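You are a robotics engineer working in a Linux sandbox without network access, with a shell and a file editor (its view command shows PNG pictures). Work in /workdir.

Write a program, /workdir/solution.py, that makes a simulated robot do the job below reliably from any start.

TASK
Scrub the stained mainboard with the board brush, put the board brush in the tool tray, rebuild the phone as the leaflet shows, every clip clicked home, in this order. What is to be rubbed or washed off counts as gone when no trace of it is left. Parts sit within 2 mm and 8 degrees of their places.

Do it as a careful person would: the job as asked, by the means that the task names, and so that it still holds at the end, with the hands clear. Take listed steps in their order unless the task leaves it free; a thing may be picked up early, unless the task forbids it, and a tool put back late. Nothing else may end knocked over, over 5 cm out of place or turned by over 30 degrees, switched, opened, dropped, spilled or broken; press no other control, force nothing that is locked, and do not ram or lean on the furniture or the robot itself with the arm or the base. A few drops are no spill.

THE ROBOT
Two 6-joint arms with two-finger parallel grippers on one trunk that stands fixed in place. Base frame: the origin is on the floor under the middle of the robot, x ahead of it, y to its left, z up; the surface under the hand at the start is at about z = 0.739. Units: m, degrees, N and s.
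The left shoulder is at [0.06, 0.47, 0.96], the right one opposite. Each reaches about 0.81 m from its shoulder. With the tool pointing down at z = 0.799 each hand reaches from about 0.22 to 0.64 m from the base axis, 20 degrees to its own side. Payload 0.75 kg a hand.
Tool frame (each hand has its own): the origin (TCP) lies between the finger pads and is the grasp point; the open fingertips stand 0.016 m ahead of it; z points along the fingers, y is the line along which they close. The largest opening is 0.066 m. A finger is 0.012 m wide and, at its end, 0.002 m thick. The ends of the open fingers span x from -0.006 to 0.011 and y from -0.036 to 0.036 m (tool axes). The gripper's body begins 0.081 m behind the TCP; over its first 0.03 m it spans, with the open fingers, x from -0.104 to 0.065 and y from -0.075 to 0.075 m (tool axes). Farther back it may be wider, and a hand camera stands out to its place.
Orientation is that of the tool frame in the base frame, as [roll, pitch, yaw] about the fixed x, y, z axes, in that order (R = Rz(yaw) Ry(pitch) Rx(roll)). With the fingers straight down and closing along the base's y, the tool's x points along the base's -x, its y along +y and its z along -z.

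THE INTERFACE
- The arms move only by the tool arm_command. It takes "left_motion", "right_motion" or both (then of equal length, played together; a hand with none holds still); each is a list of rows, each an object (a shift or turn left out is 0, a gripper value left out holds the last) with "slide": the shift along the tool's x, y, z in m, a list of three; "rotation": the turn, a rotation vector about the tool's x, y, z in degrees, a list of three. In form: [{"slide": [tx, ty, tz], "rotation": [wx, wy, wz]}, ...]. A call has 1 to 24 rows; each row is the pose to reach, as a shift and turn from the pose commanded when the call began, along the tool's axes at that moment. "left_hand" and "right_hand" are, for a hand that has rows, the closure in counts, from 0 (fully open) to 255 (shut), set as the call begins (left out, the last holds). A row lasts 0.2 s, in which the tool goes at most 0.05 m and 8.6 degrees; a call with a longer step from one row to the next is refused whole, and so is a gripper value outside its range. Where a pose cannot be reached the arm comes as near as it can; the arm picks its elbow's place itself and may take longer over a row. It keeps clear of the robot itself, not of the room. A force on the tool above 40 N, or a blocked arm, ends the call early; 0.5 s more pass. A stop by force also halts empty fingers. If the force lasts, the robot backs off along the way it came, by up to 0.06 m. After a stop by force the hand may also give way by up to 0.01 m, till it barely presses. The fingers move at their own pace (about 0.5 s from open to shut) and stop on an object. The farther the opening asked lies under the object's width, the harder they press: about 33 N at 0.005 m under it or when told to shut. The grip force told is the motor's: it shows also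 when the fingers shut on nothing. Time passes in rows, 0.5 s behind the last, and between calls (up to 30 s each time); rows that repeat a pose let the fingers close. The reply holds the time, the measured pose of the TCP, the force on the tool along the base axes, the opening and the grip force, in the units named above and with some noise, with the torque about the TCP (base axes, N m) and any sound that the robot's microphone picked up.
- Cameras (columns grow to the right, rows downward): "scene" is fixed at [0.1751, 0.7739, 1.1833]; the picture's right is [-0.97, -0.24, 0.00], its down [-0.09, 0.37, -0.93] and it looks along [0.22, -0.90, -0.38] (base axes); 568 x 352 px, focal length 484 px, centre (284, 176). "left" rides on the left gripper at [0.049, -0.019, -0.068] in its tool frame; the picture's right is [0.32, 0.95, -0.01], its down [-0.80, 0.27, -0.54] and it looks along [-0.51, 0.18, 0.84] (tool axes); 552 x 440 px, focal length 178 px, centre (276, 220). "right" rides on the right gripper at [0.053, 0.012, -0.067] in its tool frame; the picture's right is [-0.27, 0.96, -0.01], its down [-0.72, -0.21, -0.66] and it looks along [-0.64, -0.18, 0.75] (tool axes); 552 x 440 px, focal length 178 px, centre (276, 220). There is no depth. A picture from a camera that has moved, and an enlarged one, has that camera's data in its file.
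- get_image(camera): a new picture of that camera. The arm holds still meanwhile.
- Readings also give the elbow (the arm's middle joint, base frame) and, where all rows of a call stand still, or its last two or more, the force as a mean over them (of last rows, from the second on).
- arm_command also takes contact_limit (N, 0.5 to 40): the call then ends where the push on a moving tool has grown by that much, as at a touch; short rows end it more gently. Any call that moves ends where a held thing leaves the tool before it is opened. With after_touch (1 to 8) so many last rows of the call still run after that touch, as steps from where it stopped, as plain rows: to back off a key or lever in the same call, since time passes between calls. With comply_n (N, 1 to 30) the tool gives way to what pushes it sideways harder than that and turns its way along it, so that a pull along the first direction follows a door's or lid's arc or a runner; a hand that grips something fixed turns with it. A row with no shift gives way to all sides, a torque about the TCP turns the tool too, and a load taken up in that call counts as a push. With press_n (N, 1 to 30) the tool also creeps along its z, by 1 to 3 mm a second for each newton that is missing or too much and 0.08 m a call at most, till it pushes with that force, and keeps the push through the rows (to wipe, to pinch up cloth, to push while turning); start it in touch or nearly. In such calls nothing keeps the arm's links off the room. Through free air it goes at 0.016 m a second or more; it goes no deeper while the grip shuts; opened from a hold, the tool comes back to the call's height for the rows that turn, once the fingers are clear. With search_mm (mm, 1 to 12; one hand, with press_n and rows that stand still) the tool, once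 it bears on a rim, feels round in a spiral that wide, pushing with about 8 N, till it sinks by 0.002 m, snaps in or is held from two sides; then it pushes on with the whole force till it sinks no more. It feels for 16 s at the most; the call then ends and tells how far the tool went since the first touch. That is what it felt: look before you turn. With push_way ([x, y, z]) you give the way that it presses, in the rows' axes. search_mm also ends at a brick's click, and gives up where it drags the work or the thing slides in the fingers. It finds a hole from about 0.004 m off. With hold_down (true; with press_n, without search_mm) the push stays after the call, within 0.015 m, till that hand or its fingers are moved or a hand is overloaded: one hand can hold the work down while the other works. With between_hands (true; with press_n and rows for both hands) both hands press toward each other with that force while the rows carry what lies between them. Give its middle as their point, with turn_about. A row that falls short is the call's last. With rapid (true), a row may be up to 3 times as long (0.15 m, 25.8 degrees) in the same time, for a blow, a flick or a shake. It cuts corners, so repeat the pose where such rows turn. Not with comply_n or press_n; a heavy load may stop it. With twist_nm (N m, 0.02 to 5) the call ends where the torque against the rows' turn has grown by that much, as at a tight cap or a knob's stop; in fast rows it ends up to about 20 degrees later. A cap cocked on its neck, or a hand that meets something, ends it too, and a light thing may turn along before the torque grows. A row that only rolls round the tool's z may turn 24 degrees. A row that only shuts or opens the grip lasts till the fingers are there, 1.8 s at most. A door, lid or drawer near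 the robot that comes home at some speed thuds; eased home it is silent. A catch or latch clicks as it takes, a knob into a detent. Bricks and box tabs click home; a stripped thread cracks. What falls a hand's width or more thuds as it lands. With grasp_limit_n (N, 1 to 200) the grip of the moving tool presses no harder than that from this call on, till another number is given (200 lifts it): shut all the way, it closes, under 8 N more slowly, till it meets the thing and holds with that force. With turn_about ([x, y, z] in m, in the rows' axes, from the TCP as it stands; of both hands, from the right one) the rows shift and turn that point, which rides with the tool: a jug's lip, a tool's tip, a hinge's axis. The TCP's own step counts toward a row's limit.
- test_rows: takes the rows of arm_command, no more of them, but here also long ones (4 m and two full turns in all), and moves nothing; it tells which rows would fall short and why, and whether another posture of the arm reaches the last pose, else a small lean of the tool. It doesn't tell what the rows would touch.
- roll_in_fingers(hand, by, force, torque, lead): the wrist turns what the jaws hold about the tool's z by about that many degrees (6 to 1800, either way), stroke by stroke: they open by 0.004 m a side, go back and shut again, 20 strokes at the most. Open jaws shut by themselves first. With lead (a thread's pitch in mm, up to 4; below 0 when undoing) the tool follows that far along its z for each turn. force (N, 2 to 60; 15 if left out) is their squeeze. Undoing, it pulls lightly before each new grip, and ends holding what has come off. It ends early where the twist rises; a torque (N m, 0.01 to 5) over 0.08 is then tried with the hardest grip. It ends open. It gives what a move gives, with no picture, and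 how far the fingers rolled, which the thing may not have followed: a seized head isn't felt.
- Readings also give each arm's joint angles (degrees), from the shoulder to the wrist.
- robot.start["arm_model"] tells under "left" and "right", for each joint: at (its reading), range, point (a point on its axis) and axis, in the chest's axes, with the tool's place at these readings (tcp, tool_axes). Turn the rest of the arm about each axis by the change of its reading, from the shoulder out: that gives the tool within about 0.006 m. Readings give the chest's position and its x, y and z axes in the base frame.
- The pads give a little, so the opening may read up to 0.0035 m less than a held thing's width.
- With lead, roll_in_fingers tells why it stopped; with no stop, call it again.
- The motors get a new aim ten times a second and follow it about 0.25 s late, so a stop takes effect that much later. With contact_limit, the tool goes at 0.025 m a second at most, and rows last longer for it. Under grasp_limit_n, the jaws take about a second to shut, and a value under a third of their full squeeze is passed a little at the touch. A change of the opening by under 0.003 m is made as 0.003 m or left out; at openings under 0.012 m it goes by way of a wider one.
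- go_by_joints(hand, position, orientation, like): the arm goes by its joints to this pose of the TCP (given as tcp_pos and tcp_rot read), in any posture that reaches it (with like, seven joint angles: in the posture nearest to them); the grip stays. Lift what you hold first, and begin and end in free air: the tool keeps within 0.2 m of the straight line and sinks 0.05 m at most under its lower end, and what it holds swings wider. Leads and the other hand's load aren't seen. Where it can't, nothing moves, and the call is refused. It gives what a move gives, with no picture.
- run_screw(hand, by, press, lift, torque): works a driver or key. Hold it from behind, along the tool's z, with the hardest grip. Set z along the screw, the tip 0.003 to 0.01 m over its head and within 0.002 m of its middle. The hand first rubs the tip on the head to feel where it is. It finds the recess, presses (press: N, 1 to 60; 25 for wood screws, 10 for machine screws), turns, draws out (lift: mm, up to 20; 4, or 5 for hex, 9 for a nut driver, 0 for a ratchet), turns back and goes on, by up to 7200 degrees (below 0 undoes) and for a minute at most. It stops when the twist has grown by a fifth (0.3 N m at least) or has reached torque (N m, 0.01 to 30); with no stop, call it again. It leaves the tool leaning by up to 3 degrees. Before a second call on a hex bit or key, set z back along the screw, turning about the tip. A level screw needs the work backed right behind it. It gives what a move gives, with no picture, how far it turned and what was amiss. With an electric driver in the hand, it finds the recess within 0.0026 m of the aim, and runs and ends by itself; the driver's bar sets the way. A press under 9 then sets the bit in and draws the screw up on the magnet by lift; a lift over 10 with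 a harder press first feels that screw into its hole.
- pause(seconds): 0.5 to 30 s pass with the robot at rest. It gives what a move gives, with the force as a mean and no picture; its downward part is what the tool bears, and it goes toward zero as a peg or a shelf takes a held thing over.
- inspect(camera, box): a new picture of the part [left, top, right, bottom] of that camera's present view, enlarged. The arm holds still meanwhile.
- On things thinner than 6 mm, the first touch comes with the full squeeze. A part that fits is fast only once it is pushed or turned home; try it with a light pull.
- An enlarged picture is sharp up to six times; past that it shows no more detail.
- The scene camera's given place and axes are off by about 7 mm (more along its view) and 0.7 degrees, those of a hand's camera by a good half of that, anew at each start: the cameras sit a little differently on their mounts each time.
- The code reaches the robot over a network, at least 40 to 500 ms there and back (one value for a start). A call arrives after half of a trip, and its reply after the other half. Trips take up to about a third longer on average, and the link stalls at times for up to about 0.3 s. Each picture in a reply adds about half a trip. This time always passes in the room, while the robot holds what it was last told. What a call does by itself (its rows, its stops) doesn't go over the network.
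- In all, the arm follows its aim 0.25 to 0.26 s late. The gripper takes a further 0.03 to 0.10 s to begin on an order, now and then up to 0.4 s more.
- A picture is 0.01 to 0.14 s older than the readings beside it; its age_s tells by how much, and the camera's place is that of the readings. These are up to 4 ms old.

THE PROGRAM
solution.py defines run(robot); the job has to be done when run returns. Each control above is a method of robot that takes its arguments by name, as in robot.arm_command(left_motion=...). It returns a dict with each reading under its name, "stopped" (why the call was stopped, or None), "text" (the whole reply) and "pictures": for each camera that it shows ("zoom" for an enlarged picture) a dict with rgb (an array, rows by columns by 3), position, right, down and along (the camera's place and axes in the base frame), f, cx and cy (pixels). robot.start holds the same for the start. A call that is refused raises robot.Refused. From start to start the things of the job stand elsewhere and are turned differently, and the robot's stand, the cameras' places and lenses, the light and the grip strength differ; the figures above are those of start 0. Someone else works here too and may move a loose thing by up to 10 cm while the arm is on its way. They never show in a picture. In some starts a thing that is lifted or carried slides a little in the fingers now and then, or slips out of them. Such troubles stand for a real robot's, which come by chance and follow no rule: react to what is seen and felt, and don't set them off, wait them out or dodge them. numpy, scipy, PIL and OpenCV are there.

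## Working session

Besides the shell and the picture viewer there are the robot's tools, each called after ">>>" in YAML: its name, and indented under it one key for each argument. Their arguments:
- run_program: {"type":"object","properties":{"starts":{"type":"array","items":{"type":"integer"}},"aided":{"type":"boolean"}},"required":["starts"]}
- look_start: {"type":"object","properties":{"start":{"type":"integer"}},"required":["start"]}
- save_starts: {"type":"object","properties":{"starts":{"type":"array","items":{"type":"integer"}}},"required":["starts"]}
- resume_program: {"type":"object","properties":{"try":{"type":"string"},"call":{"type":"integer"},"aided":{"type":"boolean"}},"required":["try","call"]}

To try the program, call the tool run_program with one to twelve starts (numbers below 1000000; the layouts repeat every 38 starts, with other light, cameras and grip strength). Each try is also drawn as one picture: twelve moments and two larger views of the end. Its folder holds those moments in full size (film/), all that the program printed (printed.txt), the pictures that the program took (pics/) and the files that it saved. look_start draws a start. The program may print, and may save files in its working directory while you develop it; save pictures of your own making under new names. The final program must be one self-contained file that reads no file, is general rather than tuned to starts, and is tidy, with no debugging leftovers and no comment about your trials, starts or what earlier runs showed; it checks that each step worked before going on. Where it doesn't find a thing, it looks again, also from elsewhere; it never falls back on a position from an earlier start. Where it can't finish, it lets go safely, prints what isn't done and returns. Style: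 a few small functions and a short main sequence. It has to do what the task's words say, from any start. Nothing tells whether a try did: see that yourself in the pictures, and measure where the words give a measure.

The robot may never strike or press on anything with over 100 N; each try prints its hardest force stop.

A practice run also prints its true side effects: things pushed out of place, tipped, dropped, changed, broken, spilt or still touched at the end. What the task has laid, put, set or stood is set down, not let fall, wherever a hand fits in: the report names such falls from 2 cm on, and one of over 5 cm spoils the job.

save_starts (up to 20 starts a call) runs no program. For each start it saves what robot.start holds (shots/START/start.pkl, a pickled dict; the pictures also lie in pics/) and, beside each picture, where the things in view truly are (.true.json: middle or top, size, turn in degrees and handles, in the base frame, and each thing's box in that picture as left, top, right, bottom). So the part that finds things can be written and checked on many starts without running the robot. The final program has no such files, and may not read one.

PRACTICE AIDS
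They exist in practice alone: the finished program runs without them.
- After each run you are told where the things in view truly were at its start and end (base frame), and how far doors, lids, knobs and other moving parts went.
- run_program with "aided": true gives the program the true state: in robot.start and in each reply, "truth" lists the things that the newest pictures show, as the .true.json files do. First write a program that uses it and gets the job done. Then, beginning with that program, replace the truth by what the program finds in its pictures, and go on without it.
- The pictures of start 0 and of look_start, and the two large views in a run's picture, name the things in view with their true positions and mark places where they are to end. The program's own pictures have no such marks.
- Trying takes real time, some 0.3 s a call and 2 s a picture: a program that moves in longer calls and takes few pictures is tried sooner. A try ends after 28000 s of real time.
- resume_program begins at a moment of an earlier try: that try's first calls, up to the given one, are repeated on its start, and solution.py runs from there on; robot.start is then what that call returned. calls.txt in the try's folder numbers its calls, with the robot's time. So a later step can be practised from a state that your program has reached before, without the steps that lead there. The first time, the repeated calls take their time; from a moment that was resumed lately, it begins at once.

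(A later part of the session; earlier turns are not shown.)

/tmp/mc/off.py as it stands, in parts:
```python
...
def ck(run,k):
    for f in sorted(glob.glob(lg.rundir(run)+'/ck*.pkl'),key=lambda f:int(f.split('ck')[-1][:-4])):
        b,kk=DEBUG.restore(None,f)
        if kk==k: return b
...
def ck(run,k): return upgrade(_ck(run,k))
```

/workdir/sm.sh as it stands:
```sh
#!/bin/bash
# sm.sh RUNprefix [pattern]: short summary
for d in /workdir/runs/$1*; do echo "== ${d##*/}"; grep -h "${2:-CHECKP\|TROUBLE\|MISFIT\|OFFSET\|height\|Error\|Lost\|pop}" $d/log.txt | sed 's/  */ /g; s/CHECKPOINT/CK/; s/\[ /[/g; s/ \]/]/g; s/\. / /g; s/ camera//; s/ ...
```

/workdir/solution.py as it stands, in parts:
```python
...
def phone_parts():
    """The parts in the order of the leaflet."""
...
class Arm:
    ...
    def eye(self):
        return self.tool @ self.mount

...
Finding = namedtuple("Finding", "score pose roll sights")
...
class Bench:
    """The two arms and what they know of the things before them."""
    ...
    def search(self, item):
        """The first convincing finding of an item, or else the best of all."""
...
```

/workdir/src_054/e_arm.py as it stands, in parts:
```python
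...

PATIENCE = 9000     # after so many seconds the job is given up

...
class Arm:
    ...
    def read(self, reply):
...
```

>>> run_program:
  starts: [640,678,716]
  aided: true

```text
start 640: the program ran to its end; ended at 1381 s after 1089 calls; force stops 3, the hardest at 40 N; side effects: none; picture: runs/055_start640/film.png
truly, at the start (base frame, m): board brush middle [0.304, 0.156, 0.74], turned -99.0 degrees; stained mainboard middle [0.412, 0.359, 0.747], turned -84.0 degrees; tool tray top [0.336, -0.119, 0.736], turned -90.0 degrees; charging board middle [0.458, 0.289, 0.748], turned 110.0 degrees; flat battery middle [0.511, -0.166, 0.748], turned 82.0 degrees; main camera middle [0.355, 0.411, 0.74], turned -151.0 degrees; wide camera middle [0.622, 0.104, 0.736], turned -45.0 degrees; loudspeaker middle [0.394, 0.281, 0.748], turned 121.0 degrees; link ribbon middle [0.432, -0.176, 0.746], turned -83.0 degrees; board shield middle [0.476, -0.271, 0.746], turned -92.0 degrees; fingerprint sensor middle [0.403, 0.228, 0.747], turned -84.0 degrees; back cover middle [0.587, -0.206, 0.75], turned -101.0 degrees; camera bezel middle [0.529, -0.265, 0.747], turned -94.0 degrees; tool tray middle [0.336, -0.119, 0.742], turned -90.0 degrees; phone frame middle [0.486, 0.047, 0.757], turned -135.0 degrees; phone jig middle [0.486, 0.047, 0.746], turned -135.0 degrees
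truly, at the end (base frame, m): board brush middle [0.304, 0.156, 0.74], turned -99.0 degrees; stained mainboard middle [0.423, 0.353, 0.747], turned -86.0 degrees; tool tray top [0.336, -0.119, 0.736], turned -90.0 degrees; earpiece middle [0.547, 0.233, 0.747], turned -86.0 degrees; charging board middle [0.467, 0.282, 0.748], turned 109.0 degrees; flat battery middle [0.511, -0.166, 0.748], turned 82.0 degrees; main camera middle [0.546, 0.077, 0.759], turned 45.0 degrees; wide camera middle [0.622, 0.104, 0.736], turned -45.0 degrees; loudspeaker middle [0.403, 0.276, 0.748], turned 120.0 degrees; link ribbon middle [0.432, -0.176, 0.746], turned -83.0 degrees; board shield middle [0.476, -0.271, 0.746], turned -92.0 degrees; fingerprint sensor middle [0.41, 0.222, 0.747], turned -86.0 degrees; back cover middle [0.587, -0.206, 0.75], turned -101.0 degrees; camera bezel middle [0.529, -0.265, 0.747], turned -94.0 degrees; small parts tray middle [0.471, 0.307, 0.74], turned -86.0 degrees; screen cloth middle [0.532, 0.56, 0.754], its own corners [[0.633, 0.579, 0.739], [0.593, 0.594, 0.734], [0.44, 0.618, 0.733], [0.557, 0.459, 0.74]], 24% lying open

start 678: the program ran to its end; ended at 718 s after 549 calls; force stops 0; side effects: none; picture: runs/055_start678/film.png
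truly, at the start (base frame, m): board brush middle [0.304, 0.156, 0.74], turned -99.0 degrees; stained mainboard middle [0.412, 0.359, 0.747], turned -84.0 degrees; tool tray top [0.336, -0.119, 0.736], turned -90.0 degrees; earpiece middle [0.54, 0.242, 0.747], turned -84.0 degrees; coin motor middle [0.483, 0.238, 0.747], turned 96.0 degrees; charging board middle [0.458, 0.289, 0.748], turned 110.0 degrees; flat battery middle [0.511, -0.166, 0.748], turned 82.0 degrees; main camera middle [0.355, 0.411, 0.74], turned -151.0 degrees; wide camera middle [0.622, 0.104, 0.736], turned -45.0 degrees; loudspeaker middle [0.394, 0.281, 0.748], turned 121.0 degrees; link ribbon middle [0.432, -0.176, 0.746], turned -83.0 degrees; board shield middle [0.476, -0.271, 0.746], turned -92.0 degrees; fingerprint sensor middle [0.403, 0.228, 0.747], turned -84.0 degrees; back cover middle [0.587, -0.206, 0.75], turned -101.0 degrees; camera bezel middle [0.529, -0.265, 0.747], turned -94.0 degrees; tool tray middle [0.336, -0.119, 0.742], turned -90.0 degrees
truly, at the end (base frame, m): board brush middle [0.304, 0.156, 0.74], turned -99.0 degrees; stained mainboard middle [0.414, 0.36, 0.747], turned -85.0 degrees; tool tray top [0.336, -0.119, 0.736], turned -90.0 degrees; earpiece middle [0.54, 0.242, 0.747], turned -85.0 degrees; coin motor middle [0.484, 0.238, 0.747], turned 95.0 degrees; charging board middle [0.459, 0.29, 0.748], turned 110.0 degrees; flat battery middle [0.511, -0.166, 0.748], turned 82.0 degrees; main camera middle [0.546, 0.077, 0.759], turned 135.0 degrees; wide camera middle [0.622, 0.104, 0.736], turned -45.0 degrees; loudspeaker middle [0.395, 0.282, 0.748], turned 121.0 degrees; link ribbon middle [0.432, -0.176, 0.746], turned -83.0 degrees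; board shield middle [0.476, -0.271, 0.746], turned -92.0 degrees; fingerprint sensor middle [0.403, 0.229, 0.747], turned -85.0 degrees; back cover middle [0.587, -0.206, 0.75], turned -101.0 degrees; camera bezel middle [0.529, -0.265, 0.747], turned -94.0 degrees; small parts tray middle [0.463, 0.316, 0.74], turned -85.0 degrees

start 716: the program ran to its end; ended at 482 s after 420 calls; force stops 0; side effects: none; picture: runs/055_start716/film.png
truly, at the start (base frame, m): board brush middle [0.304, 0.156, 0.74], turned -99.0 degrees; stained mainboard middle [0.412, 0.359, 0.747], turned -84.0 degrees; tool tray top [0.336, -0.119, 0.736], turned -90.0 degrees; charging board middle [0.458, 0.289, 0.748], turned 110.0 degrees; flat battery middle [0.511, -0.166, 0.748], turned 82.0 degrees; main camera middle [0.355, 0.411, 0.74], turned -151.0 degrees; loudspeaker middle [0.394, 0.281, 0.748], turned 121.0 degrees; link ribbon middle [0.432, -0.176, 0.746], turned -83.0 degrees; board shield middle [0.476, -0.271, 0.746], turned -92.0 degrees; fingerprint sensor middle [0.403, 0.228, 0.747], turned -84.0 degrees; back cover middle [0.587, -0.206, 0.75], turned -101.0 degrees; camera bezel middle [0.529, -0.265, 0.747], turned -94.0 degrees; tool tray middle [0.336, -0.119, 0.742], turned -90.0 degrees; phone frame middle [0.486, 0.048, 0.757], turned -135.0 degrees; phone jig middle [0.486, 0.048, 0.746], turned -135.0 degrees; large parts tray middle [0.517, -0.216, 0.741], turned -83.0 degrees
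truly, at the end (base frame, m): board brush middle [0.304, 0.156, 0.74], turned -99.0 degrees; stained mainboard middle [0.411, 0.358, 0.747], turned -84.0 degrees; tool tray top [0.336, -0.119, 0.736], turned -90.0 degrees; earpiece middle [0.539, 0.243, 0.747], turned -83.0 degrees; coin motor middle [0.482, 0.238, 0.747], turned 97.0 degrees; charging board middle [0.457, 0.289, 0.748], turned 111.0 degrees; flat battery middle [0.511, -0.166, 0.748], turned 82.0 degrees; main camera middle [0.546, 0.077, 0.759], turned 45.0 degrees; wide camera middle [0.622, 0.104, 0.736], turned -45.0 degrees; loudspeaker middle [0.393, 0.28, 0.748], turned 122.0 degrees; link ribbon middle [0.432, -0.176, 0.746], turned -83.0 degrees; board shield middle [0.476, -0.271, 0.746], turned -92.0 degrees; fingerprint sensor middle [0.402, 0.227, 0.747], turned -83.0 degrees; back cover middle [0.587, -0.206, 0.75], turned -101.0 degrees; camera bezel middle [0.529, -0.265, 0.747], turned -94.0 degrees; small parts tray middle [0.461, 0.314, 0.74], turned -83.0 degrees
```

```bash
cd /workdir; W=170 ./sm.sh 055 "SLIDE\|TROUBLE\|INSPECT\|FAILED" | sed 's/main //'; cat > t132.py <<'E'
import re, glob, cv2, numpy as np, os
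rows=[]
for s in (640,678,716):
    d='runs/055_start%d'%s;L=open(d+'/log.txt').read()
    fs = sorted((int(os.path.basename(f).split('_')[0]), f) for f in glob.glob(d+'/pics/*.png'))
    calls=[l.split() for l in open(d+'/calls.txt')];pc=[int(c[0]) for c in calls if c[3] in('inspect','get_image')];fs=fs[-len(pc):]
    for m in re.finditer(r'\[(\d+) \d+s\] SLIDE at',L):
        k=np.searchsorted(pc,int(m[1]));rows.append(np.hstack([cv2.resize(cv2.imread(fs[i][1]),(220,176),interpolation=cv2.INTER_AREA) for i in (k-4,k)]))
rows+=[0*rows[0]]*(-len(rows)%3)
cv2.imwrite('v/a.png',np.vstack([np.hstack(rows[i:i+3]) for i in range(0,len(rows),3)]))
E
timeout 60 python3 t132.py
```

```text
== 055_start640
[179 191s] INSPECT 18 h280 score 0.69 like 2 [528.9 293.9 7.9] off 2 tilt 26 yaw -159 true [355 411.] 0 -151.0
[185 209s] INSPECT 19 h280 score 1.42 like 2 [352.9 409.6 2.2] off 1 tilt 0 yaw -151 true [355 411.] 0 -151.0
[191 224s] INSPECT 20 h56 score 1.39 like 2 [352.6 409.7 2.9] off 0 tilt 2 yaw -61 true [355 411.] 0 -151.0
[191 224s] SLIDE left [90 -12 0.] [14.41 -4.18 0.]
[204 252s] SLIDE at [-0.36 0.71 0.18] [-3.2 -0.1 7.2]
[205 254s] SLIDE to [10.85 -2.99 -1.14] [-8.4 2 2.5]
[212 264s] INSPECT 23 h56 score 1.38 like 2 [352.9 409.3 2.8] off 7 tilt 1 yaw -151 true [355 411.] 0 -151.0
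[266 332s] TROUBLE the fingers missed the main
[276 346s] INSPECT 28 h56 score 1.40 like 2 [353.1 410.1 3.] off 1 tilt 2 yaw 28 true [355 411.] 0 -152.0
[335 416s] TROUBLE the fingers do not get round the main
[345 430s] INSPECT 33 h56 score 1.43 like 2 [353.7 409.7 3.1] off 1 tilt 2 yaw 28 true [356 411.] 0 -152.0
[345 430s] SLIDE left [90 -12 0.] [14.34 -4.39 0.]
[367 467s] SLIDE at [0.78 -1.03 0.04] [-3.1 2.1 19.3]
[368 469s] TROUBLE stopped in row 9 (left hand): the force on the tool passed its limit at 40 N (the readings are from after the stop); the commanded pose is now the meas
[377 482s] INSPECT 36 h56 score 1.42 like 2 [353.5 409.3 3.3] off 1 tilt 2 yaw 28 true [355 410.] 0 -152.0
[430 544s] TROUBLE the fingers do not get round the main
[439 555s] INSPECT 41 h56 score 1.43 like 2 [356.9 408.3 2.6] off 2 tilt 2 yaw -152 true [359 410.] 0 -152.0
[493 618s] TROUBLE the fingers do not get round the main
[502 629s] INSPECT 46 h56 score 1.43 like 2 [358.9 407.5 3.4] off 1 tilt 2 yaw 28 true [361 409.] 0 -153.0
[502 629s] SLIDE left [90 -12 0.] [14.33 -4.45 0.]
[522 664s] SLIDE at [0.19 0.19 -0.21] [-1.3 1.2 18.5]
[523 666s] TROUBLE stopped in row 9 (left hand): the force on the tool passed its limit at 40 N (the readings are from after the stop); the commanded pose is now the meas
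[532 679s] INSPECT 49 h56 score 1.39 like 2 [360 406.9 3.1] off 2 tilt 2 yaw 117 true [362 408.] 0 -153.0
[585 744s] TROUBLE the fingers missed the main
[594 754s] INSPECT 54 h56 score 1.39 like 2 [360.6 406.9 3.2] off 0 tilt 2 yaw 29 true [363 408.] 0 -151.0
[649 822s] TROUBLE the fingers do not get round the main
[659 837s] INSPECT 59 h56 score 1.41 like 2 [361.6 406.3 3.] off 1 tilt 2 yaw -61 true [364 407.] 0 -151.0
[659 837s] SLIDE left [90 -12 0.] [14.42 -4.14 0.]
[677 869s] SLIDE at [0.1 -0.36 0.27] [-1.5 2.6 18.3]
[678 871s] TROUBLE stopped in row 9 (left hand): the force on the tool passed its limit at 40 N (the readings are from after the stop); the commanded pose is now the meas
[687 883s] INSPECT 62 h56 score 1.40 like 2 [362.8 405.7 3.3] off 2 tilt 2 yaw 119 true [365 407.] 0 -151.0
[742 952s] TROUBLE the fingers missed the main
[752 967s] INSPECT 67 h56 score 1.40 like 2 [361.4 406.2 3.1] off 2 tilt 2 yaw 29 true [363 407.] 0 -151.0
[806 1030s] TROUBLE the fingers do not get round the main
[815 1041s] INSPECT 72 h56 score 1.42 like 2 [364.5 406.4 3.1] off 2 tilt 2 yaw 29 true [367 408.] 0 -151.0
[815 1041s] SLIDE left [90 -12 0.] [14.4 -4.2 0.]
[850 1089s] SLIDE at [-0.68 -0.23 -0.17] [-5.6 0 13.5]
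[851 1092s] SLIDE to [0.43 -0.66 -0.46] [-23.6 7.6 30.3]
[858 1101s] INSPECT 75 h56 score 1.39 like 2 [366.2 405.5 2.3] off 5 tilt 1 yaw -151 true [368 407.] 0 -151.0
== 055_start678
[176 196s] INSPECT 18 h280 score 0.71 like 2 [532.7 295.6 6.7] off 2 tilt 32 yaw 34 true [355 411.] 0 -151.0
[182 214s] INSPECT 19 h280 score 1.41 like 2 [354.4 409.4 2.] off 1 tilt 2 yaw 29 true [355 411.] 0 -151.0
[188 229s] INSPECT 20 h56 score 1.46 like 2 [353 410.1 3.9] off 2 tilt 2 yaw 119 true [355 411.] 0 -151.0
[188 229s] SLIDE left [90 -12 0.] [14.41 -4.18 0.]
[201 257s] SLIDE at [-0.36 -0.23 0.54] [-4.6 1.6 9.3]
[202 260s] SLIDE to [9.88 -3.94 -1.28] [-6.7 1.4 4.3]
[209 269s] INSPECT 23 h56 score 1.42 like 2 [353.3 409.9 3.8] off 7 tilt 2 yaw 29 true [355 411.] 0 -151.0
[264 340s] TROUBLE the fingers missed the main
[274 355s] INSPECT 28 h56 score 1.43 like 2 [353.7 410.1 3.7] off 1 tilt 2 yaw 119 true [356 411.] 0 -151.0
[331 427s] TROUBLE the fingers missed the main
[341 442s] INSPECT 33 h56 score 1.42 like 2 [354.4 410.9 3.7] off 1 tilt 2 yaw 30 true [356 412.] 0 -150.0
[341 442s] SLIDE left [90 -12 0.] [4.77 -14.22 0.]
[362 478s] SLIDE at [-0.6 -0.56 0.22] [-0.8 0.8 17.3]
[363 480s] SLIDE to [0.45 -1.4 0.05] [-17.7 14.3 25.2]
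[370 490s] INSPECT 36 h56 score 1.41 like 2 [355.5 410.1 3.9] off 6 tilt 2 yaw 121 true [357 411.] 0 -149.0
== 055_start716
[177 175s] INSPECT 18 h280 score 0.68 like 2 [535.9 292.7 6.5] off 5 tilt 65 yaw 48 true [355 411.] 0 -151.0
[183 192s] INSPECT 19 h280 score 1.40 like 2 [352.7 409.4 3.] off 1 tilt 2 yaw -151 true [355 411.] 0 -151.0
[189 206s] INSPECT 20 h56 score 1.40 like 2 [352.5 409.5 3.2] off 0 tilt 2 yaw 119 true [355 411.] 0 -151.0
[189 206s] SLIDE left [90 -12 0.] [14.41 -4.16 0.]
[207 237s] SLIDE at [0.44 -0.55 -0.24] [-0.5 0.2 10.6]
[208 240s] SLIDE to [9.13 -3.76 -0.98] [-5.8 2.5 2.4]
[215 249s] INSPECT 23 h56 score 1.40 like 2 [354.2 408.8 2.9] off 6 tilt 2 yaw 28 true [356 410.] 0 -152.0
[269 312s] TROUBLE the fingers missed the main
[279 326s] INSPECT 28 h56 score 1.38 like 2 [353.5 410.5 3.] off 2 tilt 2 yaw 26 true [355 412.] 0 -154.0
```

View /workdir/v/a.png

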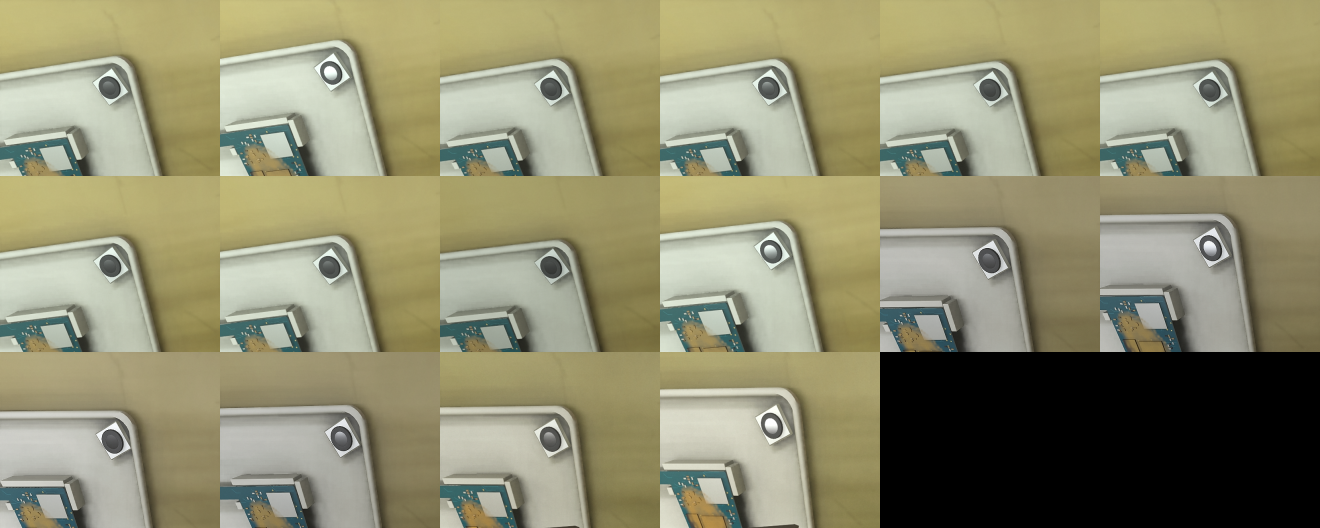

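```bash
cd /workdir && cp src_054/f_plan.py src_054/i_job.py src/ && diff -r src src_054 | grep -v pyc; ./rs.sh x 0; timeout 60 python3 names.py; timeout 60 python3 - <<'E'
import solution as S, numpy as np
from off import *
b=ck('049_start442',1); it=S.phone_parts()[11]
seen=[]
S.Bench.survey=lambda s,t=0:s.scans[:2]
S.Bench.inspect=lambda s,i,p,w:(seen.append((i.loose,w)),S.Finding(.5,np.eye(4),0,[]))[1]
print(b.search(it).score,seen[:8])
E
python3 tidy.py; timeout 60 python3 names.py; diff solution.py solution_054.py
```

```text
diff -r src/h_bench.py src_054/h_bench.py
212d211
<         yield passed[:1], 1.1, 20       # it may have been knocked over there
0.5 [(False, 21), (False, 21), (False, 21), (False, 21), (False, 21), (True, 20), (True, 21), (True, 21)]
unused run 2326
2338 lines, longest 132
1992d1991
<         yield passed[:1], 1.1, 20       # it may have been knocked over there
```

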